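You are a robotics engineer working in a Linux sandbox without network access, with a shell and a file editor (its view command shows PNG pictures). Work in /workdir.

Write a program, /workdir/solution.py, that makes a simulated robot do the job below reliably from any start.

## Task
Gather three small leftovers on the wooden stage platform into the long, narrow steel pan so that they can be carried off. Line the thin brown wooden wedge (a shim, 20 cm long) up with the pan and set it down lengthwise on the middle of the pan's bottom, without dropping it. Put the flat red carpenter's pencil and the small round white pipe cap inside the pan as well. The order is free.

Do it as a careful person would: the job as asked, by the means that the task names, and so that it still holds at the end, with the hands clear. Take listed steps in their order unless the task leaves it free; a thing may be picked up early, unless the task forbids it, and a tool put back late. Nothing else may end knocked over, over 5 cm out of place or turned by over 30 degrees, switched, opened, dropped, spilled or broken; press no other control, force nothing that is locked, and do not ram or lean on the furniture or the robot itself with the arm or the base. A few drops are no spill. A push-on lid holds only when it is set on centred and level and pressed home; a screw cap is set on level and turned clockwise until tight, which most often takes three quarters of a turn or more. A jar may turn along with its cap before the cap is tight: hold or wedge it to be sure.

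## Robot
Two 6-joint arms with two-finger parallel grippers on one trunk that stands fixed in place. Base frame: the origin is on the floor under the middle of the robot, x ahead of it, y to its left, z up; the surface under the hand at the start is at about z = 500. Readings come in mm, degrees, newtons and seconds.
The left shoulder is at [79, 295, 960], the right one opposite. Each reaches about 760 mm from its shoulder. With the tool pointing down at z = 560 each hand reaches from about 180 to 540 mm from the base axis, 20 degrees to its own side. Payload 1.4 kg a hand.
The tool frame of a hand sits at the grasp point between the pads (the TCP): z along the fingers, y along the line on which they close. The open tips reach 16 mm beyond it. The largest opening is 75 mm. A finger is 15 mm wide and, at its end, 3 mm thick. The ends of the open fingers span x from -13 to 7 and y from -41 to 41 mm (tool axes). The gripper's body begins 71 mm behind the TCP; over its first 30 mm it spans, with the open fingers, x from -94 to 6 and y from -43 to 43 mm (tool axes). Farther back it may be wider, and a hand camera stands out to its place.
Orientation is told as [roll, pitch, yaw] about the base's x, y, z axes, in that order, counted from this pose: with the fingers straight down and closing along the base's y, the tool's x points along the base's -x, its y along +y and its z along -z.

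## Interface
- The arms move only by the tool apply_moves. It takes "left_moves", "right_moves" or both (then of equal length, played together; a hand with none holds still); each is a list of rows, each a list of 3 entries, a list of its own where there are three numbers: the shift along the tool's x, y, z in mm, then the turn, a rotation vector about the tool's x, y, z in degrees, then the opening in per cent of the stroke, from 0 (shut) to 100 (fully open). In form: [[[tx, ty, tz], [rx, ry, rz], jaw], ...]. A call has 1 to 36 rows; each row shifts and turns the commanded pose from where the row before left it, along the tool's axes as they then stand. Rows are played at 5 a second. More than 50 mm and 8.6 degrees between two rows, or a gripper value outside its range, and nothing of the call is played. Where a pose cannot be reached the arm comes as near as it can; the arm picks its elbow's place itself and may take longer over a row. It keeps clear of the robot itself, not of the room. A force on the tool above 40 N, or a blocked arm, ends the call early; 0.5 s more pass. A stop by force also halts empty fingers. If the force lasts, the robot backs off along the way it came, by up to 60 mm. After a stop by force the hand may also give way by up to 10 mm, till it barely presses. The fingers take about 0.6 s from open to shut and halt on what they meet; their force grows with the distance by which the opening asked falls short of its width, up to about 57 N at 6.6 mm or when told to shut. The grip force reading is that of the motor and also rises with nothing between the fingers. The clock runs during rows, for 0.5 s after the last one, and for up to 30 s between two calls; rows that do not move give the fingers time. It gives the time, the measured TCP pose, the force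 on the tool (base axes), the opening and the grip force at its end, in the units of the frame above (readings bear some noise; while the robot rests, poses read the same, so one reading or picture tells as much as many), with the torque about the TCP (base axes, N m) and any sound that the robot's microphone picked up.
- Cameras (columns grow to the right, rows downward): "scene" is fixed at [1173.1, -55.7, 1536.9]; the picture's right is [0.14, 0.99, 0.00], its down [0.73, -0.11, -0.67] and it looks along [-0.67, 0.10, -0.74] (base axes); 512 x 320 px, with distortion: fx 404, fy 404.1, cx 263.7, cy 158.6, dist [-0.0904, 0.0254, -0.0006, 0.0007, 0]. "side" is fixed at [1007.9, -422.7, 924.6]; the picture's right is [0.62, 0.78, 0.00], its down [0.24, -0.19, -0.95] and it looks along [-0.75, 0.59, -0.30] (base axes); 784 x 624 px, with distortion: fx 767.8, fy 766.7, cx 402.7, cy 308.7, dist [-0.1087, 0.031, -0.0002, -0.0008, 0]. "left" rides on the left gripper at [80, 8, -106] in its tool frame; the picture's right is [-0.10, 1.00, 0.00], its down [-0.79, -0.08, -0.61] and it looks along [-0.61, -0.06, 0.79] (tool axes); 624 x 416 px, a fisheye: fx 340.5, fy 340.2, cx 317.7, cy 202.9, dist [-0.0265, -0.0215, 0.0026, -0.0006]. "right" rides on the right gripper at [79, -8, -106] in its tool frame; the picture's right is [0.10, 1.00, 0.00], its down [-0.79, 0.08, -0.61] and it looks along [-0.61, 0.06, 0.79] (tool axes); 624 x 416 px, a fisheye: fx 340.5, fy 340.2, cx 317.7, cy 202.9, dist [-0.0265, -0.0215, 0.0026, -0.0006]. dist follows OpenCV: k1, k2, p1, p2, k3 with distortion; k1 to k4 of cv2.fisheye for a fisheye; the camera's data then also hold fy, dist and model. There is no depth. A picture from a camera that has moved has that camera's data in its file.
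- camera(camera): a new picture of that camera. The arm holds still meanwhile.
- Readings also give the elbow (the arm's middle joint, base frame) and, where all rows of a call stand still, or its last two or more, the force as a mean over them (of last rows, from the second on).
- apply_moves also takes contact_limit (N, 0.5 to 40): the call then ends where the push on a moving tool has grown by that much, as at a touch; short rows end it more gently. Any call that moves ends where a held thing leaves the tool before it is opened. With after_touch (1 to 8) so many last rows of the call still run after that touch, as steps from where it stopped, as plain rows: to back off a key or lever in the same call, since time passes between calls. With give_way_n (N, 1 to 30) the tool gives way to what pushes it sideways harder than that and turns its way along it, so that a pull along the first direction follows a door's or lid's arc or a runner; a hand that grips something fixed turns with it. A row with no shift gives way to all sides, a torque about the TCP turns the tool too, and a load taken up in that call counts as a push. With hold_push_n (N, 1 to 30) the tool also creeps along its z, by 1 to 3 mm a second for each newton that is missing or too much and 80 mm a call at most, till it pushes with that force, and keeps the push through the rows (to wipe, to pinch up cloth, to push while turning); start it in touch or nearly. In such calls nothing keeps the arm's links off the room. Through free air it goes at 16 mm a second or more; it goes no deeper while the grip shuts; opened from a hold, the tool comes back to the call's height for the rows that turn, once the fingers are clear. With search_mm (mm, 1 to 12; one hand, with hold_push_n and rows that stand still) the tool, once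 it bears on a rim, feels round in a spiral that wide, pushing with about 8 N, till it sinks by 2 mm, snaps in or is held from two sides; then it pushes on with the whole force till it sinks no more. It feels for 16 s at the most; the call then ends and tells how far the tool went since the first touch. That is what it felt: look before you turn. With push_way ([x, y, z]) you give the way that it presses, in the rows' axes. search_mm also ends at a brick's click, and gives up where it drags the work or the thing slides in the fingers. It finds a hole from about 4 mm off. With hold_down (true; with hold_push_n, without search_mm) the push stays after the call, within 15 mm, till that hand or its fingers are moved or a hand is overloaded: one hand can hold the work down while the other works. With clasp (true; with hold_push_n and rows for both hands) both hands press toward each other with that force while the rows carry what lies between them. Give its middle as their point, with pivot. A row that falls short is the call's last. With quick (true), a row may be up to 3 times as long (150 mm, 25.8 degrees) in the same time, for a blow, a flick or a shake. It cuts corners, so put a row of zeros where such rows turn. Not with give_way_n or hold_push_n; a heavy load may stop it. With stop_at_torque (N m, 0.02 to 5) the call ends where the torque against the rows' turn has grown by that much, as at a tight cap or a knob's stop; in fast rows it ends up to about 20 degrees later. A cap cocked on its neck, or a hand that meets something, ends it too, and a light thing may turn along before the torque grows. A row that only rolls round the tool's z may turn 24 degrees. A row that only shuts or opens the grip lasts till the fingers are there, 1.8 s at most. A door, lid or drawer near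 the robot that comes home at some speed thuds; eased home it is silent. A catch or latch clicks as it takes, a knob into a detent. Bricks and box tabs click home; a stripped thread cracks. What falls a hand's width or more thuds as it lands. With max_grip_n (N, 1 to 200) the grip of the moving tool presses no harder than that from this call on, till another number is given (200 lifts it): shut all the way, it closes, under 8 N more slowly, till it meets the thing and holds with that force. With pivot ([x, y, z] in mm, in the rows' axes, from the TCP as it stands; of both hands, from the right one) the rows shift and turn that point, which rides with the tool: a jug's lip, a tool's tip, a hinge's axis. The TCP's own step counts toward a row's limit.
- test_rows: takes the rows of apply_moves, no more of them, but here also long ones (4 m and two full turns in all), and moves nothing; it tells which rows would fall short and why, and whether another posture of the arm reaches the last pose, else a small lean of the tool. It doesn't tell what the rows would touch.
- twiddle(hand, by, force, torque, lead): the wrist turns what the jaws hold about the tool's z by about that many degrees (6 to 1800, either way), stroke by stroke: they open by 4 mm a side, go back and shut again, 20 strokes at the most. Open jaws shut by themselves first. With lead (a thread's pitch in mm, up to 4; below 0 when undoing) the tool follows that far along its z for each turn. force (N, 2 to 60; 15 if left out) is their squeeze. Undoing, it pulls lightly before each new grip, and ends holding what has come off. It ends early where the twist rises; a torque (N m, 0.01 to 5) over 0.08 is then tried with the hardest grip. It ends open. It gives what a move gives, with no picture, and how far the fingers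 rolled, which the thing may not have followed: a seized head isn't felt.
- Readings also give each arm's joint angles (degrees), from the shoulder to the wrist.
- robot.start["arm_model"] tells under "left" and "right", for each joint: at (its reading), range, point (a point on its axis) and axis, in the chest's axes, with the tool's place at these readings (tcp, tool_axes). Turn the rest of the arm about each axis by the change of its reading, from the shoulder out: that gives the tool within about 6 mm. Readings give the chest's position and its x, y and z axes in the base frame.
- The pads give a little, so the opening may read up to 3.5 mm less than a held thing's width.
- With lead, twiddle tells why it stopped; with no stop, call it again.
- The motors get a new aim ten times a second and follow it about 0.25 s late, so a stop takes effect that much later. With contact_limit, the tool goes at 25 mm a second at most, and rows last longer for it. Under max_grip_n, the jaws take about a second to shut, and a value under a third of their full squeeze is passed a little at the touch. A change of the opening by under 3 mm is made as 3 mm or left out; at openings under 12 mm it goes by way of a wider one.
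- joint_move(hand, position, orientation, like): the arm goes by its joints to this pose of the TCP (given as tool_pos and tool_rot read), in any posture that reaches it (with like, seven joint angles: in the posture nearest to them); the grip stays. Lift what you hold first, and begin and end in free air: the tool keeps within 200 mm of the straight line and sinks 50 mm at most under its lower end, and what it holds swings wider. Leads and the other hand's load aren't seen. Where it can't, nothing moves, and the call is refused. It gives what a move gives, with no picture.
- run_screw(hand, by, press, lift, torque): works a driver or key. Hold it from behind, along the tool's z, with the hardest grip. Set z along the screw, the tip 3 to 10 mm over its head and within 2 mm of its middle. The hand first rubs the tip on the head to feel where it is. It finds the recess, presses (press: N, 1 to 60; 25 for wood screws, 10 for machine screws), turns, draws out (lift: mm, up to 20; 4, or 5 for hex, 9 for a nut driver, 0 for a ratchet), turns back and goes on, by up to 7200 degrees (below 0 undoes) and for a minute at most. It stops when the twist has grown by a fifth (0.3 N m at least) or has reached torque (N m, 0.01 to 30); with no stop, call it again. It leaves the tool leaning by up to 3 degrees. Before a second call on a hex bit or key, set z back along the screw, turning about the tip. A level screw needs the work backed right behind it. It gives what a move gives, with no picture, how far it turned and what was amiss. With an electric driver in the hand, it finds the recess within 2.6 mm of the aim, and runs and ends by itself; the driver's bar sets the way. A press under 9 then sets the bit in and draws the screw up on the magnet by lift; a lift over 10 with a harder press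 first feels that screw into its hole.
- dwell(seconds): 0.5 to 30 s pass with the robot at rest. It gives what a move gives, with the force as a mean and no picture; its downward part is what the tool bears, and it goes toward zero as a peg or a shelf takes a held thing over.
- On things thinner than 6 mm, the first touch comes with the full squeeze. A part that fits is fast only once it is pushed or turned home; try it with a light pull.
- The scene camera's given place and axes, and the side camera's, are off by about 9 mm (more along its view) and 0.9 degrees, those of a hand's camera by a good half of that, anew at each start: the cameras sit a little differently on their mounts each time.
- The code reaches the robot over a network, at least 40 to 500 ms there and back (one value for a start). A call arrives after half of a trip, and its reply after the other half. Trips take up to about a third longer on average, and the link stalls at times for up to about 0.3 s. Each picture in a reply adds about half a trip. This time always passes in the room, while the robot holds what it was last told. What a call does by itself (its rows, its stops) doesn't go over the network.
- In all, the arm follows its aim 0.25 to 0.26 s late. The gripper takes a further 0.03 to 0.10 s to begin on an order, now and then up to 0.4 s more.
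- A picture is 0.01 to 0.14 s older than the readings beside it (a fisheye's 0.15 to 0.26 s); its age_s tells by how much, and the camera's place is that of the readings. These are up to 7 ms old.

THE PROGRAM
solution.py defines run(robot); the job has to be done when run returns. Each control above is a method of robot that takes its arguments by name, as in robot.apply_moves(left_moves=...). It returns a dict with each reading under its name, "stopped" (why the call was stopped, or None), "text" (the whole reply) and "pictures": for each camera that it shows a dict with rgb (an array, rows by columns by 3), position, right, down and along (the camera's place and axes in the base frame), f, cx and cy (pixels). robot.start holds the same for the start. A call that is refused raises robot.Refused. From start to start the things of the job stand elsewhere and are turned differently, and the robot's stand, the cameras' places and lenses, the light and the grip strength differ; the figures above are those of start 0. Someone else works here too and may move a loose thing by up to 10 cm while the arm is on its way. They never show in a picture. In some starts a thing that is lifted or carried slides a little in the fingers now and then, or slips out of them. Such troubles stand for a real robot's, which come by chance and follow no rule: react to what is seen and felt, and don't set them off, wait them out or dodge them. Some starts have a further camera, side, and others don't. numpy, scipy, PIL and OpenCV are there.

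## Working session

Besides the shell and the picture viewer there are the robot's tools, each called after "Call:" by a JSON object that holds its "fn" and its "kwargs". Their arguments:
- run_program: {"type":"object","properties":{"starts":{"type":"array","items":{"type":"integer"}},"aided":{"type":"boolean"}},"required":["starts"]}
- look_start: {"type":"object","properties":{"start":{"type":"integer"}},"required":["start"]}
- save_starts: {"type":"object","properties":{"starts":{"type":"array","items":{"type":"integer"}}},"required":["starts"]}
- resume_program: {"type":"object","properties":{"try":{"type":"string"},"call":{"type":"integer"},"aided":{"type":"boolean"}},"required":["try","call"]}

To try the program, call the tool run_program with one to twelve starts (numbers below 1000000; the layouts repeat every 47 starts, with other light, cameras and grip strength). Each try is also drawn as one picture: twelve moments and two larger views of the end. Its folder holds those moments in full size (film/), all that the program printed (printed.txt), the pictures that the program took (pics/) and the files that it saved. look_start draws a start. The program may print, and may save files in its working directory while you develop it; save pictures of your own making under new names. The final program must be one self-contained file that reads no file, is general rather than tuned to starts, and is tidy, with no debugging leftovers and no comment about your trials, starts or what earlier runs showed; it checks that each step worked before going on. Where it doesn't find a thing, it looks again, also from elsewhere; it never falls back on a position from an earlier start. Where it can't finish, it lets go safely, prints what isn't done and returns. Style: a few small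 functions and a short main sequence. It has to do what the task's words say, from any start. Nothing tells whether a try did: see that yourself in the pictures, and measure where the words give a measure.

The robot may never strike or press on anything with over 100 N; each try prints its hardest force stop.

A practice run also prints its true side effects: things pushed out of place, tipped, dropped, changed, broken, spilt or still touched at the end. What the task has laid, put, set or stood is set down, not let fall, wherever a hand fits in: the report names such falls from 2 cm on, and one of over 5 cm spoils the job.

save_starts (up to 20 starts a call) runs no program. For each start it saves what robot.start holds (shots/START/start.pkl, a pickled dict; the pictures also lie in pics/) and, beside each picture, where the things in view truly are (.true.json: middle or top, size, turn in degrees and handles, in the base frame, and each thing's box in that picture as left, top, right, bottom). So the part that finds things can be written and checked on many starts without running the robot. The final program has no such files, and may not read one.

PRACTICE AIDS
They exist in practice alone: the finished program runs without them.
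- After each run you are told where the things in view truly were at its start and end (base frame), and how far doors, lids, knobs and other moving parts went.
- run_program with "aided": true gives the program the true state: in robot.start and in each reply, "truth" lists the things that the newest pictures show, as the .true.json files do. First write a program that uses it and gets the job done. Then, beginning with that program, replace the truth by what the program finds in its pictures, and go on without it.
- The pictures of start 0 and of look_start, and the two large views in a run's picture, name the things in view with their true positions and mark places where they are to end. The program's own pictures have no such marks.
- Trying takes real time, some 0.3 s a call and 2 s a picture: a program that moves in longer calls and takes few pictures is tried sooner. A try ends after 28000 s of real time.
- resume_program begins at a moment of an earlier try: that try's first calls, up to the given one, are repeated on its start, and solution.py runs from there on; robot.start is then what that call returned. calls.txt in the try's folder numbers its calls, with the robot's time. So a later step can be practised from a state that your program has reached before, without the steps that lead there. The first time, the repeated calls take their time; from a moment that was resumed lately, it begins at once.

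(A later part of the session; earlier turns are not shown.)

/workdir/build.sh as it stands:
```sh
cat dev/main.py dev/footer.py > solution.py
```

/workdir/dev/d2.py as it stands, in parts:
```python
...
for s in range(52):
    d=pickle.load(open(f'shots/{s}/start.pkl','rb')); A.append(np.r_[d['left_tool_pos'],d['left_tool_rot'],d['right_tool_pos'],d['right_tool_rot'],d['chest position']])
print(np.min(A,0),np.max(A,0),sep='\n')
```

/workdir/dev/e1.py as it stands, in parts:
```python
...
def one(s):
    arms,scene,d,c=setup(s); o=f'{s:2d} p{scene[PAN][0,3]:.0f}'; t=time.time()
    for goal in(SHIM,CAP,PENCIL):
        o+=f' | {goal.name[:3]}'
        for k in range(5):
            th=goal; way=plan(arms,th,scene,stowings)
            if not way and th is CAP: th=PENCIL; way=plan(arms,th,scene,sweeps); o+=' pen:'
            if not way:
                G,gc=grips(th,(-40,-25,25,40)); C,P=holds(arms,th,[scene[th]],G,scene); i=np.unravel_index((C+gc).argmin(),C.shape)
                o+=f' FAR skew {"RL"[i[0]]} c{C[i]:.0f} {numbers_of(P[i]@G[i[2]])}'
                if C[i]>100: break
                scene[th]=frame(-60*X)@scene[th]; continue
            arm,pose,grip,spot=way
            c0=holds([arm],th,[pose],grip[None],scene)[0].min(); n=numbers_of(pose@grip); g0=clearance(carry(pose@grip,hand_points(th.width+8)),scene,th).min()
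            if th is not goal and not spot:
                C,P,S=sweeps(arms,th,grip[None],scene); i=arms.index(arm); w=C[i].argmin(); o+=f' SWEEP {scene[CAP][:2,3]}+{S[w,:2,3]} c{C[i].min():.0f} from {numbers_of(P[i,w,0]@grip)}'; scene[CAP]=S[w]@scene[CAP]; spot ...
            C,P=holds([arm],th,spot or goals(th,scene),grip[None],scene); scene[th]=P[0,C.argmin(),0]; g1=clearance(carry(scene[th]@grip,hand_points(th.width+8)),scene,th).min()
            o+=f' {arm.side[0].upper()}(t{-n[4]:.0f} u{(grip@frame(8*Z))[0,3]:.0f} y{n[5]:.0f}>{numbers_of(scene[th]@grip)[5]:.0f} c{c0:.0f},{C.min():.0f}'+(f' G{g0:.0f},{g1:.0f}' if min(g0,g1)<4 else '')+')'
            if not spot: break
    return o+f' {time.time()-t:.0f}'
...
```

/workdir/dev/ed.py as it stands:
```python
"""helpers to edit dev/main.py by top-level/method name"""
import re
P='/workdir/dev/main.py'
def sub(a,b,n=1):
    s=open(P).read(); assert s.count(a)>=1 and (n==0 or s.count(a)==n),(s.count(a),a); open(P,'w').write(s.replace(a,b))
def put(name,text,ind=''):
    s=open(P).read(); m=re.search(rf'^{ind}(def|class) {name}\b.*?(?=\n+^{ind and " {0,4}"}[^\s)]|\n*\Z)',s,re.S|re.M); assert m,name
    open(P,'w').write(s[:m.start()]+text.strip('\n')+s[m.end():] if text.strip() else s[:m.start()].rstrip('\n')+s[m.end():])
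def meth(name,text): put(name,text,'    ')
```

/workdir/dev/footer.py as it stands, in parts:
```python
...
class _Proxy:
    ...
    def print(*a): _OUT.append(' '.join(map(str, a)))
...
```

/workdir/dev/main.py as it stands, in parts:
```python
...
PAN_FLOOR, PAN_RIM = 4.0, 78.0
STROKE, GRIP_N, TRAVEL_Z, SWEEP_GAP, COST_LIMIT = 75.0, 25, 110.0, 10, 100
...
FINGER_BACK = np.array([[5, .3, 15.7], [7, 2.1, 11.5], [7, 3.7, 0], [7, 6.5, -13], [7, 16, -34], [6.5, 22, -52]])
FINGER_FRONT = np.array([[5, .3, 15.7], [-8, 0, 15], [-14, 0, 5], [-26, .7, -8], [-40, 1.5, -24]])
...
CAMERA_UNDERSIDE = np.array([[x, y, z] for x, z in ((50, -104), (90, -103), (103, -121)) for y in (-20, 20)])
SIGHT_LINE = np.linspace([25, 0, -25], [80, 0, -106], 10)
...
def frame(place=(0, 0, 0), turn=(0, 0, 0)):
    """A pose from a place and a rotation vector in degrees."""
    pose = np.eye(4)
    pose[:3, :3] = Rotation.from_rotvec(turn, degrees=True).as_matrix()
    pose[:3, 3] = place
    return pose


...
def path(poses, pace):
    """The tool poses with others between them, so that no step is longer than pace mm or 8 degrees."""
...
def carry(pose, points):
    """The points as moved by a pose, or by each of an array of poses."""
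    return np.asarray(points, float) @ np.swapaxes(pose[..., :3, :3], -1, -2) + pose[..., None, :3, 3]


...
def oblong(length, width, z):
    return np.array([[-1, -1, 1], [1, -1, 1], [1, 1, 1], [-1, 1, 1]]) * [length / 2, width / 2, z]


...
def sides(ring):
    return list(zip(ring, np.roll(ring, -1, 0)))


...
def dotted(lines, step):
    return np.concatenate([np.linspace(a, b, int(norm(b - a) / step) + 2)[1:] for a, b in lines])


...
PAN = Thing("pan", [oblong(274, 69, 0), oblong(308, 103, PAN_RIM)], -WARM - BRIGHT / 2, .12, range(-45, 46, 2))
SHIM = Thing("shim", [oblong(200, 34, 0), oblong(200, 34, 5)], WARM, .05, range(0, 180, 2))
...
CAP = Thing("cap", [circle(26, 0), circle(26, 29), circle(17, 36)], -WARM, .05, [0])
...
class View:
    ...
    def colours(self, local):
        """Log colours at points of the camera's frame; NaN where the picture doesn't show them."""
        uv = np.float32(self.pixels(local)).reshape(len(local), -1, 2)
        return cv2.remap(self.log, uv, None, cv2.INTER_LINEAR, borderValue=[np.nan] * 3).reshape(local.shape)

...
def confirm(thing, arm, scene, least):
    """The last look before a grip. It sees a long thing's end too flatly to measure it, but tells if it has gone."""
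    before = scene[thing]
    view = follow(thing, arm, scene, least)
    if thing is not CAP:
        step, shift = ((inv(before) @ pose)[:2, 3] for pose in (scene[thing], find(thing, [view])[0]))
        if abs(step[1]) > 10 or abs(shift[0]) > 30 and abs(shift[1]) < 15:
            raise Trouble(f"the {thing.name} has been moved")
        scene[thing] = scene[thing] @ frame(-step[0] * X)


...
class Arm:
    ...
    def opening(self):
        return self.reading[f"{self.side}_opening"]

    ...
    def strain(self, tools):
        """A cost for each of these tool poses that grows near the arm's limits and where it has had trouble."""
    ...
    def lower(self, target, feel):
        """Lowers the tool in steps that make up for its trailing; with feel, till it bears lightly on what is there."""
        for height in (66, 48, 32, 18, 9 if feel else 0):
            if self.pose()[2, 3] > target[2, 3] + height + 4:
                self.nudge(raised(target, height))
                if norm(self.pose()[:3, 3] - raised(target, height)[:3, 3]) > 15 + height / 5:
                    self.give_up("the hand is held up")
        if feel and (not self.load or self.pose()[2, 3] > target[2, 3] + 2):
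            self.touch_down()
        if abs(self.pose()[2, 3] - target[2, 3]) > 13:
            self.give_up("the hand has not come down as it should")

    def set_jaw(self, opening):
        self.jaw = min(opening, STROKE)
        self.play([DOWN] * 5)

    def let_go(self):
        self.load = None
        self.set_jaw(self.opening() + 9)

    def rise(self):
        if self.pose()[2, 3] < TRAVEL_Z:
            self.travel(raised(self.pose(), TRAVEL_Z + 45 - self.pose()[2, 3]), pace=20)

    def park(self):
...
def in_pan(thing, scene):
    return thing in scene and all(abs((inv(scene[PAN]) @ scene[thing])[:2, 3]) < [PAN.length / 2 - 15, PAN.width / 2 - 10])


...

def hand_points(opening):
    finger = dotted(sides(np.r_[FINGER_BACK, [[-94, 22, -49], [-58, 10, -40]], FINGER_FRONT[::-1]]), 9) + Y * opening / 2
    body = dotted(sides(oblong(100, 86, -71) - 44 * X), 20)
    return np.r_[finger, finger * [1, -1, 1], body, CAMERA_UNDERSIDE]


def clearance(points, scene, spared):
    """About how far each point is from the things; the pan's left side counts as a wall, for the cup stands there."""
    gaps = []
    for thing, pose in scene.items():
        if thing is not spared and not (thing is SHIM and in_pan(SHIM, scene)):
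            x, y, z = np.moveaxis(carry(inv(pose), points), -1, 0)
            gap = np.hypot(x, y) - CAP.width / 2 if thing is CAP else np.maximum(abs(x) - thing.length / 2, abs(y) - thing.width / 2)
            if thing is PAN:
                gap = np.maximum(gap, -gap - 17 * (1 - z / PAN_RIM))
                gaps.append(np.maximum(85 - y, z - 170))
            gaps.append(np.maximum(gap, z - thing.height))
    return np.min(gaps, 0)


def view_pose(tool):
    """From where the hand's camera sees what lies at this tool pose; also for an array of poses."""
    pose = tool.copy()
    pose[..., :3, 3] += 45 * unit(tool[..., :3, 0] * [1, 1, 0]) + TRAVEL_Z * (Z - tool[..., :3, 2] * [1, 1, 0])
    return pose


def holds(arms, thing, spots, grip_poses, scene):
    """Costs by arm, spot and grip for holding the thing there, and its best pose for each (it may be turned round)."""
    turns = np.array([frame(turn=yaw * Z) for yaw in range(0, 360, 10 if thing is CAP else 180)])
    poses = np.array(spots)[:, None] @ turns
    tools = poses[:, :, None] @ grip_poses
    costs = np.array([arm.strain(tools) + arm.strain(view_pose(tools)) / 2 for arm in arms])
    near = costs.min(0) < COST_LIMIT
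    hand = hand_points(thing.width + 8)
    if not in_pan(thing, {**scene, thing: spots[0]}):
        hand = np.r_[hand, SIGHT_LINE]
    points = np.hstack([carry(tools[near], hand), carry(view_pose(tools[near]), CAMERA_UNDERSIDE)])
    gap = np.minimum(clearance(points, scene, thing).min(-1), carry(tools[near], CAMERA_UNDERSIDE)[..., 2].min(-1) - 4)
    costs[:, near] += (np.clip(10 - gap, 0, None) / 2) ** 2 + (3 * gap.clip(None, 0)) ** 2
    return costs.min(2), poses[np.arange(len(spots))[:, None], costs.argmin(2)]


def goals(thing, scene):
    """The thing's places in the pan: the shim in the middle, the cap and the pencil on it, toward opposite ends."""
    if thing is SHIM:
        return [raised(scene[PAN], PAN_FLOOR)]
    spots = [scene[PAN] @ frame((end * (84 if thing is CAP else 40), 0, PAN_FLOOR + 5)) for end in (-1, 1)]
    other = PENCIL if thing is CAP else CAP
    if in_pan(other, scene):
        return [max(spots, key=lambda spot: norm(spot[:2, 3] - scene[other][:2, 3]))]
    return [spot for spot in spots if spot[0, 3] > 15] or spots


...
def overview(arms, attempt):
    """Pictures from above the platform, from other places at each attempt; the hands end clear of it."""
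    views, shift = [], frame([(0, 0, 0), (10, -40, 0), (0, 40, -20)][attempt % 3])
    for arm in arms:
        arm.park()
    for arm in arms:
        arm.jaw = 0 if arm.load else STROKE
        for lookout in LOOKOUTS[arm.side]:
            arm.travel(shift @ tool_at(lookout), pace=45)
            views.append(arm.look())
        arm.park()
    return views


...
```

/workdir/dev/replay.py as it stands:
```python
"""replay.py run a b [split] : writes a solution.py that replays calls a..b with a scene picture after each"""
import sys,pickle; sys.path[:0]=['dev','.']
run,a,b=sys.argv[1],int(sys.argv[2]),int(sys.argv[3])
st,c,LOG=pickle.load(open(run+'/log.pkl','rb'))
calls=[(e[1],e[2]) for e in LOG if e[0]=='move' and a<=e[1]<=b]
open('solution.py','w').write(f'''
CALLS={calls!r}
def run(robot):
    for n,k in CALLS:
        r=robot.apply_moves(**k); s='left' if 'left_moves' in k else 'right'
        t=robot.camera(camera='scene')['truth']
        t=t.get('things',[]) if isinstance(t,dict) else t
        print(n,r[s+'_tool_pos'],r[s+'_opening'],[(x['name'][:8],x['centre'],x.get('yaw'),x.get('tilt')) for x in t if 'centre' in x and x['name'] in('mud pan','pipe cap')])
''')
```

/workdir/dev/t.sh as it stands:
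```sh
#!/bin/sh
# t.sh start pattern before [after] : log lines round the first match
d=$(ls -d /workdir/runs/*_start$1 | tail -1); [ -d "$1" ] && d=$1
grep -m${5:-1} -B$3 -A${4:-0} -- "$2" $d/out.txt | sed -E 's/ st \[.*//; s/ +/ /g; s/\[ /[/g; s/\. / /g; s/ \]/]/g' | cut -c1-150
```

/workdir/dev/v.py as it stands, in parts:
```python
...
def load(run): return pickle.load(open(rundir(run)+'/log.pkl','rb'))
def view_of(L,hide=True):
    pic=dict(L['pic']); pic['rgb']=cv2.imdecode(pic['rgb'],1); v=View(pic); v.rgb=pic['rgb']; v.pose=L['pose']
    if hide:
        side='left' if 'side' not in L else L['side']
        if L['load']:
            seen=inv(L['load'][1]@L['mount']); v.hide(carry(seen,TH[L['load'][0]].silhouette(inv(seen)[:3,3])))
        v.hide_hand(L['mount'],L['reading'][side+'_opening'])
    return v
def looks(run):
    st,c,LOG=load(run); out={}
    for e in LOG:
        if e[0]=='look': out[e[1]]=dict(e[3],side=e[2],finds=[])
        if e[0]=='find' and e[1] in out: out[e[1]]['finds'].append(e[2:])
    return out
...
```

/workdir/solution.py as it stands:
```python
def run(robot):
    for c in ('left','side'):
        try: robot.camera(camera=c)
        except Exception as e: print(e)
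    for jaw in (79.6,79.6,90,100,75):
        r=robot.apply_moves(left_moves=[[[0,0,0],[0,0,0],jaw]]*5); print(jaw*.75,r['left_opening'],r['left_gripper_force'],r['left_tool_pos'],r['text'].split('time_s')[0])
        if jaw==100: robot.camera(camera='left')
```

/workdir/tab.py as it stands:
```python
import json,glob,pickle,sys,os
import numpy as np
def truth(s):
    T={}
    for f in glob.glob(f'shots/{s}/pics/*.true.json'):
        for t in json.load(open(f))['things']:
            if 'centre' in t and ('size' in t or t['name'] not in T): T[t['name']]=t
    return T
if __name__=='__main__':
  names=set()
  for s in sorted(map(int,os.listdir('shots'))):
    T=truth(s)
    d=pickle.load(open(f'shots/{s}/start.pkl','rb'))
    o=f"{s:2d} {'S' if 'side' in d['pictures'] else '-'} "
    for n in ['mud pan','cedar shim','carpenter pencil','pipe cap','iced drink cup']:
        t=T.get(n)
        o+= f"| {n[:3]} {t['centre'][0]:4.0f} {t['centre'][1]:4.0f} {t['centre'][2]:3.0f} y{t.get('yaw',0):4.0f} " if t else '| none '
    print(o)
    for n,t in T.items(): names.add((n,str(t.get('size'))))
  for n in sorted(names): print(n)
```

View /tmp/m.png

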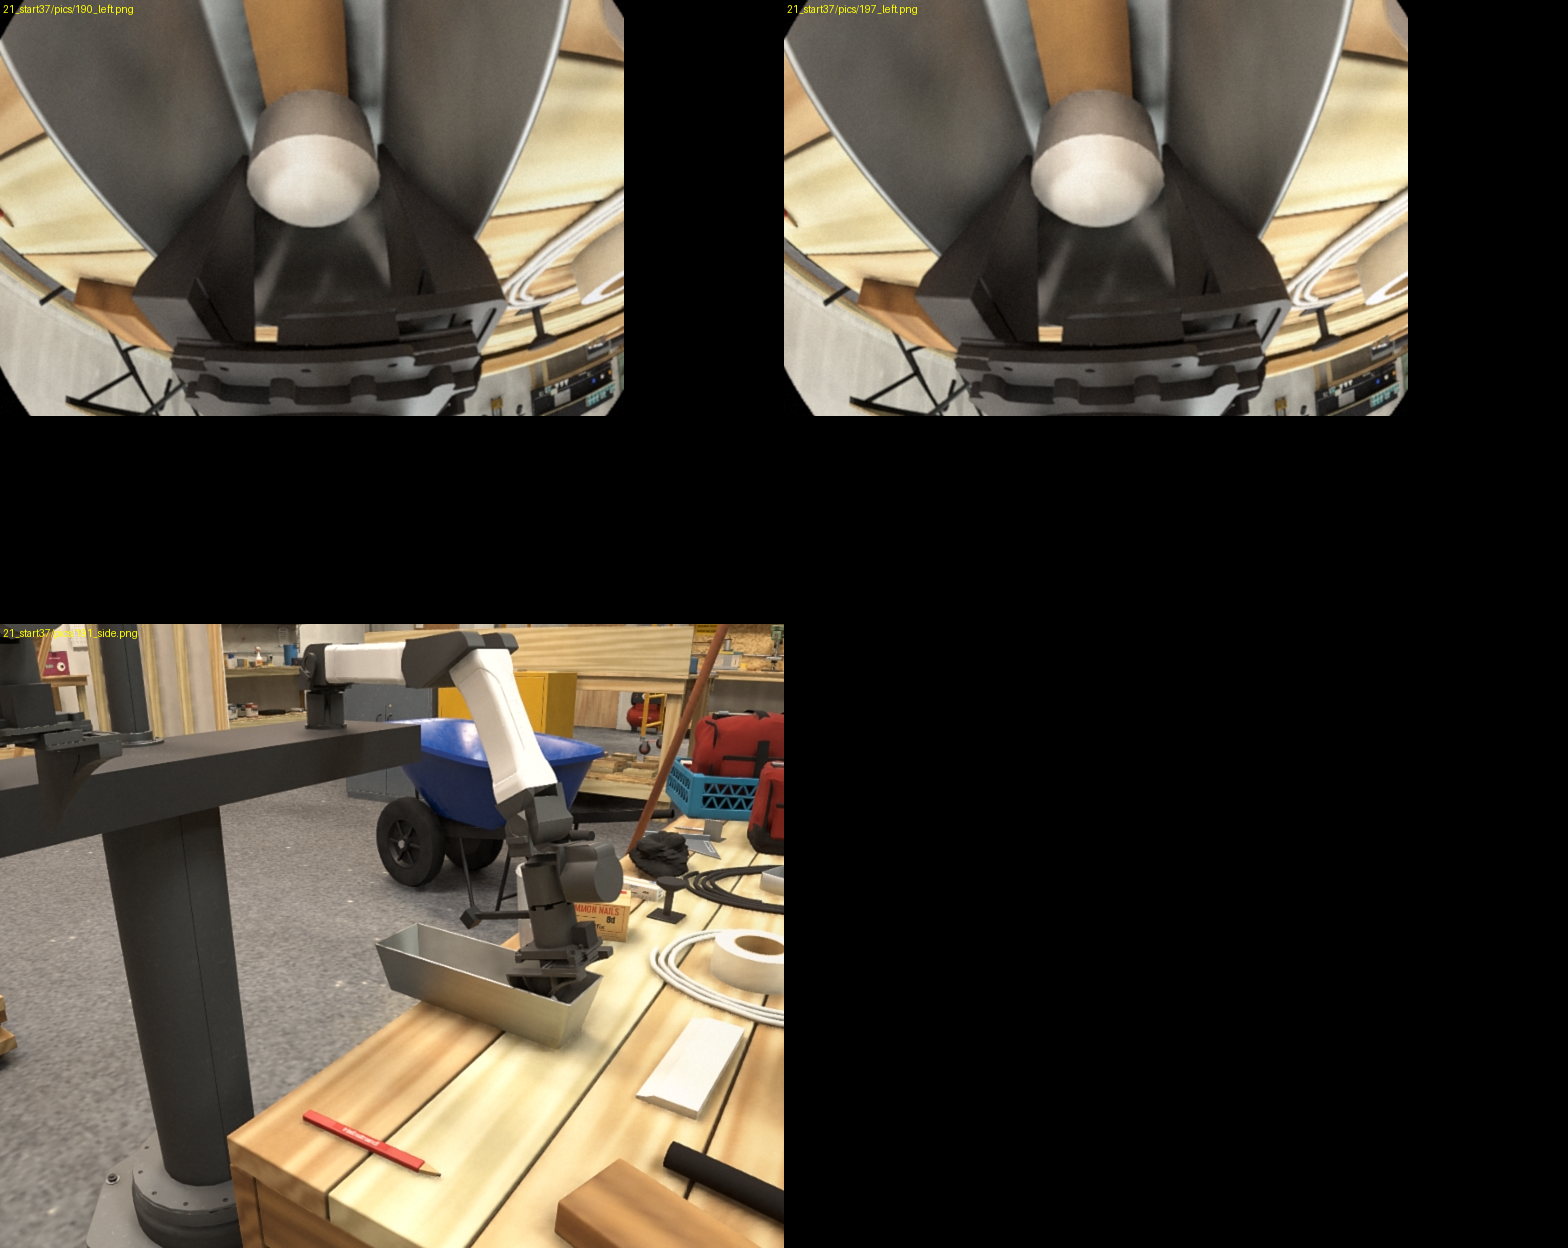

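```bash
cd /workdir; python - <<'E'
import cv2,numpy as np
a=cv2.imread('runs/021_start37/pics/191_side.png')[280:440,450:650]
a=cv2.resize(np.uint8(255*(a/255.)**.55),None,fx=4.5,fy=4.5,interpolation=cv2.INTER_CUBIC); cv2.imwrite('/tmp/m.png',a)
E
grep -B3 -h "jaw 59\|jaw 60" runs/018_start43/out.txt runs/018_start38/out.txt runs/018_start40/out.txt | sed -E 's/ +/ /g' | cut -c1-140
```

```text
 [79] to [ 52.5 67. 44.9 0. -50. 60. ] miss [-0.9 0.7 0.2 -0.2 -0.2 -0. ] F [1.0, 0.2, 1.4]
 [80] to [ 52.5 67. 35.9 0. -50. 60. ] miss [ 1.2 -0.6 0. -0.6 -0. 0.5] F [0.3, 0.1, 2.2]
 [81] low feel miss [ 3.7 -2.1 1. ] [-0.1 -1.2 -0.9] F [-0.6, -1.1, 6.0]
 [82] jaw 60.0 -> 60.0 0.1N at [ 54.3 68.6 24.9 -1. -50.8 61.2] F [-0.4, -0.3, 1.4]
--
 [111] to [ 13.7 388.4 56.5 0. -20. 82.3] miss [-1.8 -0.3 0.4 0. 0.2 0.2] F [-2.4, -4.4, 3.3]
 [112] to [ 13.7 388.4 47.5 0. -20. 82.3] miss [-1.1 -1.4 -1.2 -0.2 -0.1 0.2] F [-3.4, -4.9, 3.1]
 [113] low feel miss [ 5.4 -2.4 0.4] [ 0.6 -1. -0.3] F [-2.1, -4.1, 6.8]
 [114] jaw 59.8 -> 59.8 0.1N at [ 14.3 389.6 31.8 -0.4 -20.4 82.5] F [-2.0, -3.9, 4.1]
--
 [79] to [ 64.2 85. 46.7 0. -35. -130. ] miss [ 0.4 -1.7 0.3 0. -0.1 -0.1] F [-2.6, 2.8, 3.1]
 [80] to [ 64.2 85. 37.7 0. -35. -130. ] miss [ 1.3 -1.6 -0.7 0.1 -0.1 -0.2] F [-3.5, 4.4, 2.6]
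 [81] low feel miss [ 2.1 7.2 -3.2] [ 0.1 -0.4 0.1] F [-2.1, 3.2, 6.4]
 [82] jaw 59.7 -> 59.6 0.1N at [ 68.7 77.5 25.5 0.4 -35.4 -130.6] F [-2.5, 2.2, 3.3]
--
 [111] to [185.3 427.6 56.5 0. -20. 86. ] miss [ 1.1 0.5 -0. 0.2 -0.2 -0.2] F [-2.0, 0.2, 2.7]
 [112] to [185.3 427.6 47.5 0. -20. 86. ] miss [ 0.9 -0.4 0.3 -0.1 0.1 -0.1] F [-2.5, 0.5, 3.2]
 [113] low feel miss [-0.5 -3. -2.1] [0.2 0.1 0.1] F [-2.9, 0.7, 5.6]
 [114] jaw 60.1 -> 59.9 0.1N at [187.5 426.3 35.8 -0. -19.9 85.8] F [-2.8, -0.1, 5.1]
--
 [62] to [ 81.5 349.7 55.2 -0. -40. 85.4] miss [-0.3 0.8 0.1 -0.1 -0.3 -0. ] F [-5.9, -6.3, 4.6]
 [63] to [ 81.5 349.7 46.2 -0. -40. 85.4] miss [-0.3 2.1 0.9 0. -0.2 -0.1] F [1.0, 1.7, -0.6]
 [64] low feel miss [11.9 -4.9 6.3] [ 0.8 -1.7 -0.7] F [-3.5, -5.6, 6.8]
 [65] jaw 59.5 -> 59.5 0.1N at [ 83.6 356. 36.1 -0.7 -40.8 85.8] F [2.3, 2.1, -1.5]
```

View /tmp/m.png

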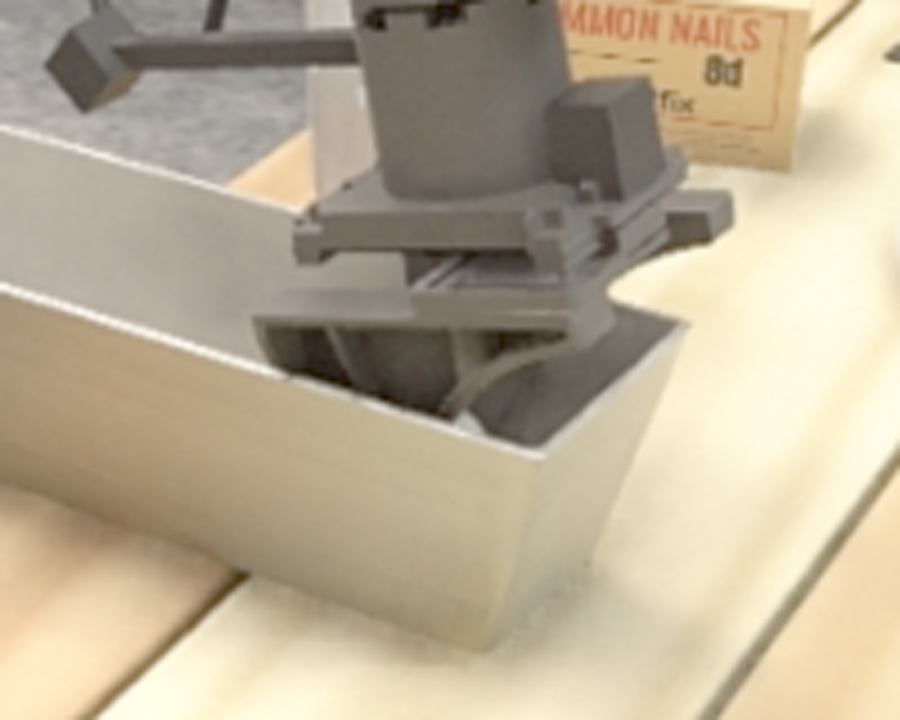

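```bash
cd /workdir; grep -n "not come down" runs/018_start38/out.txt | head; sh dev/t.sh 38 "not come down" 22 3 | cut -c1-135; grep -h "held pencil" runs/01[68]_*/out.txt | sed -E 's/ +/ /g; s/\{.*//; s/.*true-est//' | tr '\n' ';'
```

```text
246:set_down: the hand has not come down as it should
270:set_down: the hand has not come down as it should
 [162] to [61 121.6 73.6 0 5 -120] miss [0.2 -0.6 -0.2 0 0.2 -0] F [-2.3, 4.5, 4.1]
 [163] to [61 121.6 55.6 0 5 -120] miss [0.5 -0.3 -0 -0.1 0.1 0.1] F [-2.8, 4.1, 3.5]
 [163] low miss [0 0.6 -0] [0.1 0.1 -0.1] F [-2.8, 4.1, 3.5]
[164] look left at [60.8 121.5 54.6 -0.1 5.1 -119.9]
 [164] follow pencil d [0.6 0.3] 0.1 sc 0.74 err [0.8 -1.1] 0.2 tz 4
 [164] find pencil [60 120.] y60 sc 0.64 err [2.8 -1.6] 0.0 tz 4
 [165] to [61.3 121.4 47.6 0 5 -119.8] miss [0.6 -3.1 -0.9 0.2 -0.3 -0.1] F [1.9, -1.9, -1.3]
 [166] to [61.3 121.4 33.6 0 5 -119.8] miss [-1.7 1.6 0.1 -0.3 0.1 -0] F [-2.0, 3.2, 3.7]
 [167] to [61.3 121.4 24.6 0 5 -119.8] miss [1.5 -4.3 0.1 0.3 -0.3 -0.1] F [0.3, 0.0, 1.6]
 [168] low feel miss [2.9 3.2 2.8] [0.4 0.2 0] F [-4.8, 6.4, 7.9]
 [169] jaw 0 -> 13.3 21.7N at [64.9 114.3 18.7 0.3 5 -119.8] F [0.1, -1.5, 3.5]
 [170] to [64.9 114.3 155 0.3 5 -119.8] miss [-3.5 8.4 -19 -0.6 0.4 -0.2] F [1.8, -4.0, -2.7]
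 [171] to [68.1 417.7 144.6 0 5 5.7] miss [-3.6 -0.7 1.1 -0.1 0.5 -0.1] F [0.4, -0.5, -1.7]
[172] look left at [68.2 417.7 147.1 -0.2 4.9 5.4]
 [172] held pencil true-est [13.5 -1.5 -4.2] -0.5 {'tilt': 0, 'foot_top_z': [627.0, 635.0]}
 [172] follow pan d [0 1.5] -0.6 sc 0.66 err [-0.8 2.7] 0.1 tz 39
 [173] to [67.9 419.5 109.6 -0 5 5.1] miss [3.9 -1.3 5.2 -0.3 -0.5 0.4] F [-1.3, 0.7, 2.0]
 [174] to [67.9 419.5 90.6 -0 5 5.1] miss [0.1 -1.1 -0.4 -0.2 -0 0.1] F [-1.0, -1.5, 1.6]
 [175] to [67.9 419.5 72.6 -0 5 5.1] miss [2.1 -0.9 0.3 0.1 -0.1 -0.1] F [-1.1, -0.9, 2.0]
 [176] to [67.9 419.5 56.6 -0 5 5.1] miss [1.6 -0.2 0.1 0 -0.2 -0.2] F [-1.9, 0.7, 3.5]
 [177] to [67.9 419.5 42.6 -0 5 5.1] miss [0.1 0.5 1.5 0.1 0.2 -0.1] F [-1.5, 0.1, 3.3]
 [178] to [67.9 419.5 33.6 -0 5 5.1] miss [1 0.3 7 0.3 1 -0] F [-1.8, 0.5, 10.2]
set_down: the hand has not come down as it should
 [180] to [68.9 419.4 155 0.3 6 5] miss [-4.2 1.5 -12.8 -0.2 -0.9 0.2] F [1.5, 0.7, -2.5]
 [181] to [36.3 509.3 352.1 0 0 0] miss [-2.4 -0.4 -0.5 -0.2 0.4 0.2] F [0.1, -0.3, -2.5]
 [182] to [45 130 340 0 8 0.] miss [0.7 -2.7 3.4 -0.1 -0.9 0.2] F [-5.3, -5.9, -0.3]
 [15.9 -1.6 -3.6] -0.3 ; [14. -3.7 -2.6] -0.3 ; [-6.7 -1.7 -3.5] 0.1 ; [ 9.6 -2. -4. ] 0.2 ; [ 5.7 1.7 -2.7] 0.2 ; [ 7.5 -1.5 -4.8] 0.2 ; [ 9.2 -2. -3.3] -0.0 ; [-10.7 -2.9 -4.3] 0.1 ; [11.2 -2.3 -5. ] -0.3 ; [-7.6 -7.1 -4.6] -0.3 ; [11.9 -2.8 -2.9] -0.3 ; [-7.9 0.8 -3.9] -0.8 ; [ 8.8 -3.2 -3. ] 0.1 ; [12.9 0.7 -2.9] 0.2 ; [10.2 -0.8 -4.1] -0.1 ; [-10.5 -3.2 -3.8] -0.3 ; [-11.9 -3.8 -5.2] 0.5 ; [-8.2 -1.5 -1.6] -0.3 ; [-8.3 -1.5 -4.9] -0.2 ; [-7.6 -1.7 -2.9] -0.2 ; [-9.3 -1.2 -3. ] -1.0 ; [ 8.7 -3.5 -3.6] 0.3 ; [10.5 -1.5 -4.2] 0.0 ; [11. -3.5 -5. ] -0.4 ; [-7.4 -1.2 -1.4] 0.2 ; [-7.9 -1.1 -4.2] 0.3 ; [-6. -1. -2.3] -0.0 ; [-6.4 -1.2 -3.1] -0.3 ; [10.6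 -1.1 -3.8] 0.9 ; [12.9 -2.3 -4.5] 0.2 ; [-10.3 -1.7 -3.3] 0.3 ; [11.7 -3. -3.2] 0.1 ; [14.2 -0.7 -3.7] -0.7 ; [12.3 -1.9 -3. ] -0.2 ; [-8.1 -2.2 -3.3] 0.5 ; [13.5 -1.5 -4.2] -0.5 ; [13.1 0.9 -4.4] -0.6 ; [12.5 -1.7 -4.4] -1.4 ; [12.8 -2.3 -3.6] -0.7 ; [13.6 0.4 -4.7] -0.6 ; [12.7 -2.6 -5.2] -1.5 ; [13.4 -2.7 -3.9] -0.9 ; [15.4 -1.1 -3.4] -0.5 ; [10.9 -1.6 -3.8] 0.1 ; [13.3 -1.6 -2.9] -0.1 ; [-7.4 -3.5 -3.7] -0.3 ; [ 9.6 -1.9 -5.1] -0.4 ; [-6.8 -4.8 -3.7] 0.8 ; [-6.4 -4.5 -4.3] -0.6 ; [-6.5 1.2 -4.5] -0.3 ; [-8.4 -0.4 -2.8] -0.2 ; [-9.4 -3.1 -3.8] -0.3 ; [-6.2 -0.9 -3.9] 0.4 ; [12.8 -0.6 -5.2] 0.1 ;
```

```bash
cd /workdir; cat > dev/e6.py <<'E'
import sys,glob; sys.path[:0]=['dev','.']
from v import *
ims=[]
for r in sorted(glob.glob('runs/01[68]_*'))[::2]:
    K=looks(r); row=[]
    ns=[n for n in K if K[n]['truth']['pencil'] is not None and not K[n]['load']]
    first=[n for n in ns if any(f[0]=='pencil' for f in K[n]['finds'])]
    close=[n for n in first if K[n]['pose'][2,3]<300]
    for n in ns[:3]+close[:1]:
        L=K[n]; v=view_of(L); T=L['truth']['pencil'].copy(); T[2,3]=0
        g=np.stack(np.meshgrid(np.arange(-20,20,.8),np.arange(-110,110,.8),[5],indexing='ij'),-1)[:,:,0][...,[1,0,2]]
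        row.append(np.uint8(np.nan_to_num(np.exp(v.colours(carry(inv(v.pose)@T,g)))-12).clip(0,255)))
    ims.append(np.hstack(row+[0*row[0]]*(4-len(row))))
cv2.imwrite('/tmp/m.png',np.vstack(ims)[...,::-1])
E
python dev/e6.py
```

```text
(no output)
```

View /tmp/m.png

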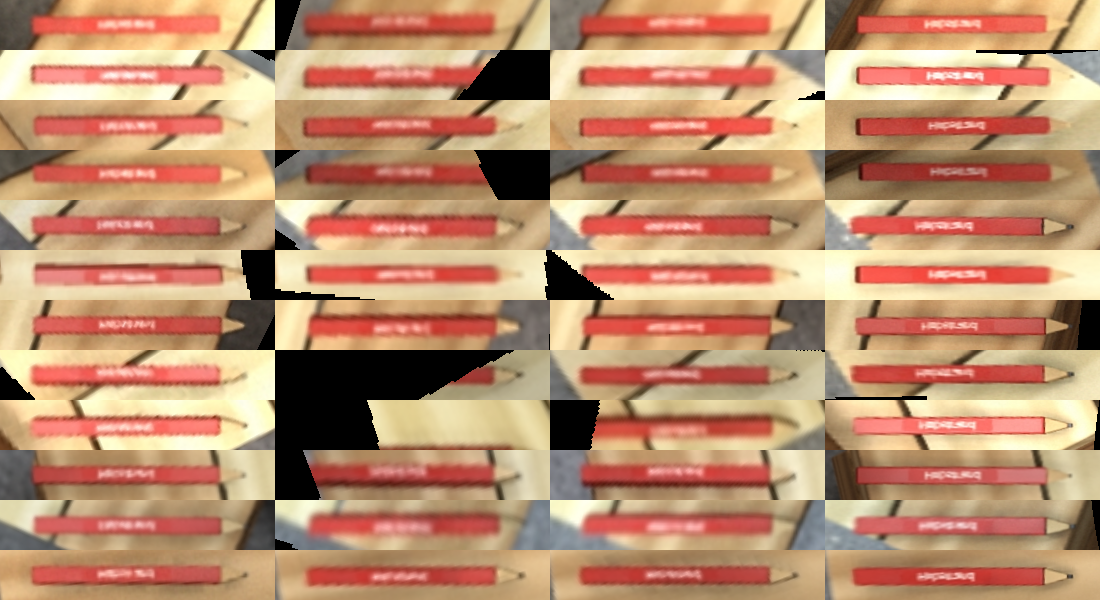

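```bash
cd /workdir; cp dev/main.py dev/main_v3.py; python - <<'E'
import pickle,sys
sys.path[:0]=['dev','.']
st,c,LOG=pickle.load(open('runs/018_start37/log.pkl','rb'))
for e in LOG:
    if e[0]=='move' and e[1] in (56,58): print(e[1],e[3]['text'].split('time_s')[0][:500],e[3]['left_joint angles'],e[3]['left_tool_pos'],e[3]['left_tool_rot'])
from ed import *
put('hand_points','''
def hand_points(opening):
    finger = dotted(sides(np.r_[FINGER_BACK, [[-94, 22, -49], [-58, 10, -40]], FINGER_FRONT[::-1]]), 9) + Y * opening / 2
    return np.r_[finger, finger * [1, -1, 1], dotted(sides(oblong(100, 86, -71) - 44 * X), 20)]
''')
put('clearance','''
def clearance(points, scene, spared, hollow=False):
    """About how far each point is from the things, the pan taken as solid or as hollow. To its left stands the cup."""
    gaps = []
    for thing, pose in scene.items():
        if thing is not spared and not (thing is SHIM and in_pan(SHIM, scene)):
            x, y, z = np.moveaxis(carry(inv(pose), points), -1, 0)
            gap = np.hypot(x, y) - CAP.width / 2 if thing is CAP else np.maximum(abs(x) - thing.length / 2, abs(y) - thing.width / 2)
            if thing is PAN:
                gaps.append(np.maximum(85 - y, z - 170))
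                if hollow:
                    gap = np.maximum(gap, -gap - 5 - 17 * (1 - z / PAN_RIM))
            gaps.append(np.maximum(gap, z - thing.height))
    return np.min(gaps, 0)
''')
put('holds','''
def holds(arms, thing, spots, grip_poses, scene):
    """Costs by arm, spot and grip for holding the thing there, and its best pose for each (it may be turned round)."""
    turns = np.array([frame(turn=yaw * Z) for yaw in range(0, 360, 10 if thing is CAP else 180)])
    poses = np.array(spots)[:, None] @ turns
    tools = poses[:, :, None] @ grip_poses
    costs = np.array([arm.strain(tools) + arm.strain(view_pose(tools)) / 2 for arm in arms])
    near = costs.min(0) < COST_LIMIT
    inside, hand = in_pan(thing, {**scene, thing: spots[0]}), hand_points(thing.width + 8)
    hand = carry(tools[near], hand if inside else np.r_[hand, SIGHT_LINE])
    camera = np.hstack([carry(tools[near], CAMERA_UNDERSIDE), carry(view_pose(tools[near]), CAMERA_UNDERSIDE)])
    for gaps in (clearance(hand, scene, thing, inside), np.minimum(clearance(camera, scene, thing), camera[..., 2] - 4)):
        gap = gaps.min(-1)
        costs[:, near] += (np.clip(10 - gap, 0, None) / 2) ** 2 + (3 * gap.clip(None, 0)) ** 2
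    return costs.min(2), poses[np.arange(len(spots))[:, None], costs.argmin(2)]
''')
meth('let_go','''
    def let_go(self):
        """Opens a little, and less if the fingers jam between the pan's walls."""
        self.load = None
        self.set_jaw(self.opening() + 9)
        if self.opening() < self.jaw - 1:
            self.set_jaw(self.opening() - 3)
''')
sub("(84 if thing is CAP else 40)","(90 if thing is CAP else 37)")
sub("target[2, 3]) > 13:","target[2, 3]) > (20 if self.load else 13):")
sub("if abs(step[1]) > 10 or abs(shift[0]) > 30 and abs(shift[1]) < 15:","if abs(step[1]) > 10 or abs(shift[0]) > 30 and abs(shift[1]) < 15 and not in_pan(thing, scene):")
E
sed -i 's/hand_points(th.width+8)),scene,th)/hand_points(th.width+8)),scene,th,in_pan(th,scene))/g' dev/e1.py
export OMP_NUM_THREADS=1 OPENBLAS_NUM_THREADS=1; time python dev/e1.py | sed -E 's/ from \[[^]]*\]//; s/ +/ /g' | cut -c1-260
```

```text
56  [29.9, 67.4, 0.0, 36.1, 87.5, 100.9, -60.8] [485.3, 134.8, 840.5] [-4.6, 14.8, -92.3]
58  [29.3, 67.6, 0.0, 36.9, 87.6, 99.6, -49.0] [472.8, 137.7, 836.2] [-3.0, 15.1, -79.7]
 0 p177 | shi L(t20 u-20 y6>0 c0,20 G38,1) | cap R(t20 u0 y9>20 c0,0) L(t15 u-5 y20>80 c0,7) | pen R(t-0 u0 y59>60 c0,0) L(t10 u0 y-120>0 c0,0) 2
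 1 p166 | shi L(t30 u-60 y-6>-3 c2,27 G15,-0) | cap R(t35 u0 y1>87 c0,4) | pen R(t15 u0 y43>0 c0,0) L(t20 u-20 y0>-3 c0,0) 1
 2 p140 | shi L(t5 u0 y-101>7 c0,16 G60,2) | cap L(t40 u0 y-8>-120 c0,0) L(t15 u-5 y-120>87 c0,8) | pen R(t5 u0 y-12>60 c0,0) L(t-0 u0 y-120>7 c0,0) 2
 3 p177 | shi L(t20 u-20 y-6>0 c0,20 G42,1) | cap R(t20 u0 y17>90 c0,1) | pen R(t-0 u0 y-48>60 c0,0) L(t5 u0 y-120>0 c0,0) 2
 4 p106 | shi L(t10 u0 y3>-10 c1,17 G16,2) | cap R(t35 u0 y-40>80 c0,3) | pen R(t-0 u0 y75>120 c0,0) L(t15 u0 y-60>-10 c0,0) 1
 5 p125 | shi L(t5 u0 y-9>-2 c0,16 G20,2) | cap L(t45 u0 y-26>-120 c0,0) L(t20 u0 y-120>78 c0,1) | pen R(t10 u0 y38>60 c0,0) L(t-0 u0 y-120>-2 c0,0) 2
 6 p126 | shi L(t20 u-20 y9>-2 c0,20 G25,1) | cap R(t50 u0 y12>70 c0,0) L(t20 u0 y-110>78 c0,1) | pen R(t15 u0 y52>60 c0,0) L(t-0 u0 y-120>-2 c0,0) 2
 7 p177 | shi R(t25 u-20 y104>90 c9,0) L(t15 u-40 y-90>0 c0,18 G82,2) | cap R(t50 u0 y22>60 c0,0) L(t15 u-5 y-100>80 c0,9) | pen R(t30 u0 y-21>0 c0,0) L(t20 u-20 y0>0 c0,1) 2
 8 p177 | shi L(t10 u-20 y-84>0 c0,17 G69,2) | cap R(t40 u0 y-6>40 c0,0) L(t15 u-5 y-120>80 c0,5) | pen R(t40 u0 y16>90 c0,0) L(t20 u-20 y-90>0 c0,0) 1
 9 p108 | shi L(t10 u0 y-5>-15 c0,17 G22,2) | cap R(t25 u0 y31>75 c0,3) | pen L(t20 u0 y-27>-15 c0,0) 1
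10 p116 | shi L(t5 u0 y5>-16 c0,16 G26,2) | cap R(t35 u0 y86>74 c0,3) | pen L(t15 u0 y-58>-16 c0,0) 1
11 p177 | shi L(t15 u0 y-101>0 c1,18 G52,2) | cap R(t40 u0 y18>40 c0,0) L(t15 u-5 y-120>80 c0,5) | pen R(t34 u0 y95>97 c0,0) L(t20 u-20 y-90>0 c0,0) 1
12 p150 | shi L(t10 u0 y0>-10 c0,17 G15,2) | cap R(t35 u0 y40>80 c0,3) | pen L(t20 u0 y-67>-10 c0,0) 1
13 p111 | shi L(t10 u0 y4>19 c0,17 G46,2) | cap R(t25 u0 y-24>109 c0,1) | pen L(t20 u-40 y-35>19 c0,0) 1
14 p177 | shi L(t5 u0 y-48>0 c0,16 G51,2) | cap L(t20 u0 y-57>80 c0,1) | pen L(t20 u0 y-37>0 c0,0) 1
15 p96 | shi L(t5 u0 y-13>2 c0,16 G21,2) | cap R(t25 u0 y-5>60 c0,0) L(t15 u-5 y-120>82 c0,10) | pen R(t-0 u0 y42>60 c0,0) L(t-5 u0 y-120>2 c0,0) 2
16 p117 | shi L(t20 u-40 y3>0 c14,20 G3,1) | cap pen: R(t-0 u0 y-30>90 c0,0) pen: SWEEP [350.8 256. ]+[-53.6 45. ] c22 R(t45 u-60 y90>90 c0,0) R(t55 u-10 y29>50 c6,2) R(t20 u0 y50>90 c0,1) | pen L(t15 u0 y-90>0 c0,0) 7
17 p149 | shi L(t20 u-20 y-14>-4 c0,20 G42,1) | cap R(t20 u0 y-6>0 c0,0) L(t15 u-5 y0>76 c0,6) | pen R(t-0 u0 y-57>120 c0,0) L(t20 u0 y-60>-4 c0,0) 1
18 p161 | shi L(t10 u0 y22>2 c0,17 G14,2) | cap R(t20 u0 y29>0 c0,0) L(t15 u0 y0>92 c0,3) | pen L(t44 u-60 y-76>20 c13,0) L(t15 u0 y30>2 c0,0) 1
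19 p177 | shi L(t10 u0 y-5>0 c0,17 G16,2) | cap R(t55 u-10 y25>90 c6,2) R(t30 u0 y90>90 c0,2) | pen R(t-0 u0 y-5>90 c0,0) L(t15 u0 y-90>0 c0,0) 1
20 p147 | shi L(t15 u-20 y-24>8 c0,18 G37,2) | cap R(t30 u0 y-51>98 c0,2) | pen R(t-0 u0 y7>60 c0,0) L(t5 u0 y-120>8 c0,0) 1
21 p162 | shi L(t10 u0 y13>3 c0,17 G49,2) | cap L(t55 u-10 y-24>40 c8,2) L(t15 u0 y-50>93 c0,5) | pen R(t-0 u0 y-50>120 c0,0) L(t20 u0 y-60>3 c0,0) 1
22 p123 | shi L(t5 u0 y-129>-1 c1,16 G84,2) | cap pen: R(t5 u0 y-13>60 c0,0) pen: SWEEP [313.8 206. ]+[-61.1 72.8] c15 R(t50 u-40 y60>60 c2,2) L(t45 u0 y-23>-50 c0,0) L(t15 u0 y-50>89 c0,5) | pen R(t-0 u0 y60>120 c0,0) L(t15 u0 y-60>-1 c0,0) 8
23 p97 | shi L(t5 u0 y-31>6 c0,16 G57,2) | cap L(t55 u-10 y-27>40 c4,2) L(t20 u0 y40>86 c0,2) | pen R(t10 u0 y100>60 c0,0) L(t-0 u0 y60>6 c0,0) 1
24 p177 | shi L(t20 u-40 y4>0 c23,20 G0,1) | cap R(t20 u0 y48>20 c0,0) L(t15 u-5 y20>80 c0,7) | pen R(t-0 u0 y24>60 c0,0) L(t10 u0 y-120>0 c0,0) 1
25 p177 | shi L(t10 u-20 y22>0 c0,17 G11,2) | cap pen: R(t20 u0 y16>60 c0,0) pen: SWEEP [320.8 236. ]+[-22.5 39. ] c17 R(t50 u-60 y60>60 c2,2) L(t50 u-10 y-8>30 c3,0) L(t15 u0 y-60>90 c0,3) | pen R(t5 u0 y60>120 c0,0) L(t20 u0 y-60>0 c0,0) 7
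26 p100 | shi L(t5 u0 y-70>-9 c0,16 G61,2) | cap R(t25 u0 y-3>60 c0,0) L(t20 u0 y-90>71 c0,1) | pen R(t10 u0 y-31>60 c0,0) L(t-5 u0 y-120>-9 c0,0) 3
27 p177 | shi L(t10 u-20 y-69>0 c0,17 G45,2) | cap R(t30 u0 y14>0 c0,0) L(t15 u-5 y0>80 c0,5) | pen R(t35 u0 y-2>90 c0,0) L(t20 u-20 y-90>0 c0,0) 2
28 p108 | shi L(t10 u0 y0>12 c0,17 G33,2) | cap R(t25 u0 y13>102 c0,1) | pen L(t20 u0 y-52>12 c0,0) 1
29 p177 | shi L(t10 u0 y-3>0 c0,17 G10,2) | cap R(t45 u0 y15>70 c0,0) L(t15 u-5 y-140>80 c0,7) | pen R(t-0 u0 y-6>60 c0,0) L(t10 u0 y-120>0 c0,0) 2
30 p98 | shi L(t20 u-40 y13>8 c0,20 G69,1) | cap R(t25 u0 y-10>20 c0,0) L(t20 u0 y20>88 c0,7) | pen L(t20 u0 y-66>8 c0,0) 1
31 p114 | shi L(t15 u-20 y4>-13 c3,18 G6,2) | cap L(t25 u-5 y-36>77 c1,2) | pen L(t-0 u0 y23>-13 c0,0) 1
32 p123 | shi L(t5 u0 y-13>3 c0,16 G35,2) | cap R(t35 u0 y36>93 c2,3) | pen L(t20 u-20 y-44>3 c0,0) 1
33 p177 | shi FAR skew L c0 [212.3 224.5 14.6 0. -45. -38. ] L(t45 u40 y-78>0 c23,0) L(t15 u-20 y0>0 c0,18 G26,2) | cap pen: R(t-0 u0 y-17>60 c0,0) pen: SWEEP [320.8 247. ]+[-28.9 34.5] c24 R(t50 u-60 y60>60 c2,2) L(t55 u-10 y-7>40 c10,3) L(t15 u-5 y-40>80 c0,
34 p125 | shi L(t5 u20 y-2>0 c10,16 G4,2) | cap L(t45 u0 y-10>-120 c0,0) L(t20 u0 y-120>80 c0,2) | pen R(t15 u0 y96>60 c0,0) L(t-0 u0 y-120>0 c0,0) 2
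35 p100 | shi L(t20 u-20 y7>-12 c1,20 G8,1) | cap L(t25 u0 y-39>68 c7,1) | pen L(t25 u0 y-80>-12 c0,0) 1
36 p123 | shi L(t5 u0 y22>-3 c0,16 G36,2) | cap L(t35 u0 y-14>-120 c0,0) L(t20 u0 y-90>77 c0,1) | pen R(t29 u-20 y-62>54 c6,0) L(t-0 u0 y-120>-3 c0,0) 2
37 p130 | shi L(t35 u0 y-26>0 c0,0) L(t15 u-20 y0>-5 c1,18 G8,2) | cap R(t30 u0 y27>0 c0,0) L(t15 u-5 y0>75 c0,5) | pen R(t10 u0 y2>90 c0,0) L(t15 u0 y-90>-5 c0,0) 1
38 p104 | shi L(t5 u0 y-83>5 c0,16 G121,2) | cap L(t40 u0 y-38>-130 c0,0) L(t20 u0 y-130>85 c0,1) | pen R(t15 u0 y27>60 c0,0) L(t-5 u0 y-120>5 c0,0) 3
39 p119 | shi L(t5 u0 y16>3 c0,16 G30,2) | cap R(t45 u0 y11>50 c0,0) L(t15 u-5 y-60>83 c0,6) | pen R(t20 u0 y73>60 c0,0) L(t10 u0 y-120>3 c0,0) 1
40 p166 | shi L(t5 u0 y2>-5 c0,16 G27,2) | cap R(t35 u0 y64>85 c0,12) | pen R(t-0 u0 y13>60 c0,0) L(t10 u0 y-120>-5 c0,0) 1
41 p125 | shi L(t10 u-20 y-54>-12 c0,17 G48,2) | cap R(t35 u0 y37>78 c0,3) | pen R(t10 u0 y17>60 c0,0) L(t5 u0 y-120>-12 c0,0) 1
42 p177 | shi L(t5 u0 y-22>0 c0,16 G34,2) | cap L(t20 u0 y-127>80 c0,1) | pen L(t20 u0 y-23>0 c3,0) 1
43 p99 | shi R(t-0 u0 y-2>90 c0,0) L(t10 u-20 y-90>-7 c0,17 G80,2) | cap R(t50 u0 y22>70 c0,0) L(t15 u-5 y-120>73 c0,6) | pen R(t25 u0 y50>-7 c0,5) 1
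44 p177 | shi L(t10 u-20 y11>0 c1,17 G8,2) | cap R(t50 u-5 y27>70 c1,0) L(t15 u0 y-120>90 c0,5) | pen L(t15 u0 y-80>0 c0,0) 1
45 p177 | shi L(t10 u0 y8>0 c0,17 G9,2) | cap R(t35 u0 y4>90 c0,3) | pen R(t-0 u0 y12>90 c0,0) L(t15 u0 y-90>0 c0,0) 1
46 p98 | shi L(t5 u0 y33>-7 c0,16 G37,2) | cap R(t25 u0 y1>60 c0,0) L(t20 u0 y-140>73 c0,2) | pen R(t-0 u0 y2>60 c0,0) L(t-5 u0 y-120>-7 c0,0) 1
real	0m44.350s
user	1m11.082s
sys	0m13.011s
```

```bash
cd /workdir; python - <<'E'
import sys; sys.path[:0]=['dev','.']
from ed import *
sub("(10, -40, 0), (0, 40, -20)","(-15, -40, -10), (0, 40, -20)")
E
sh build.sh
```

```text
(no output)
```

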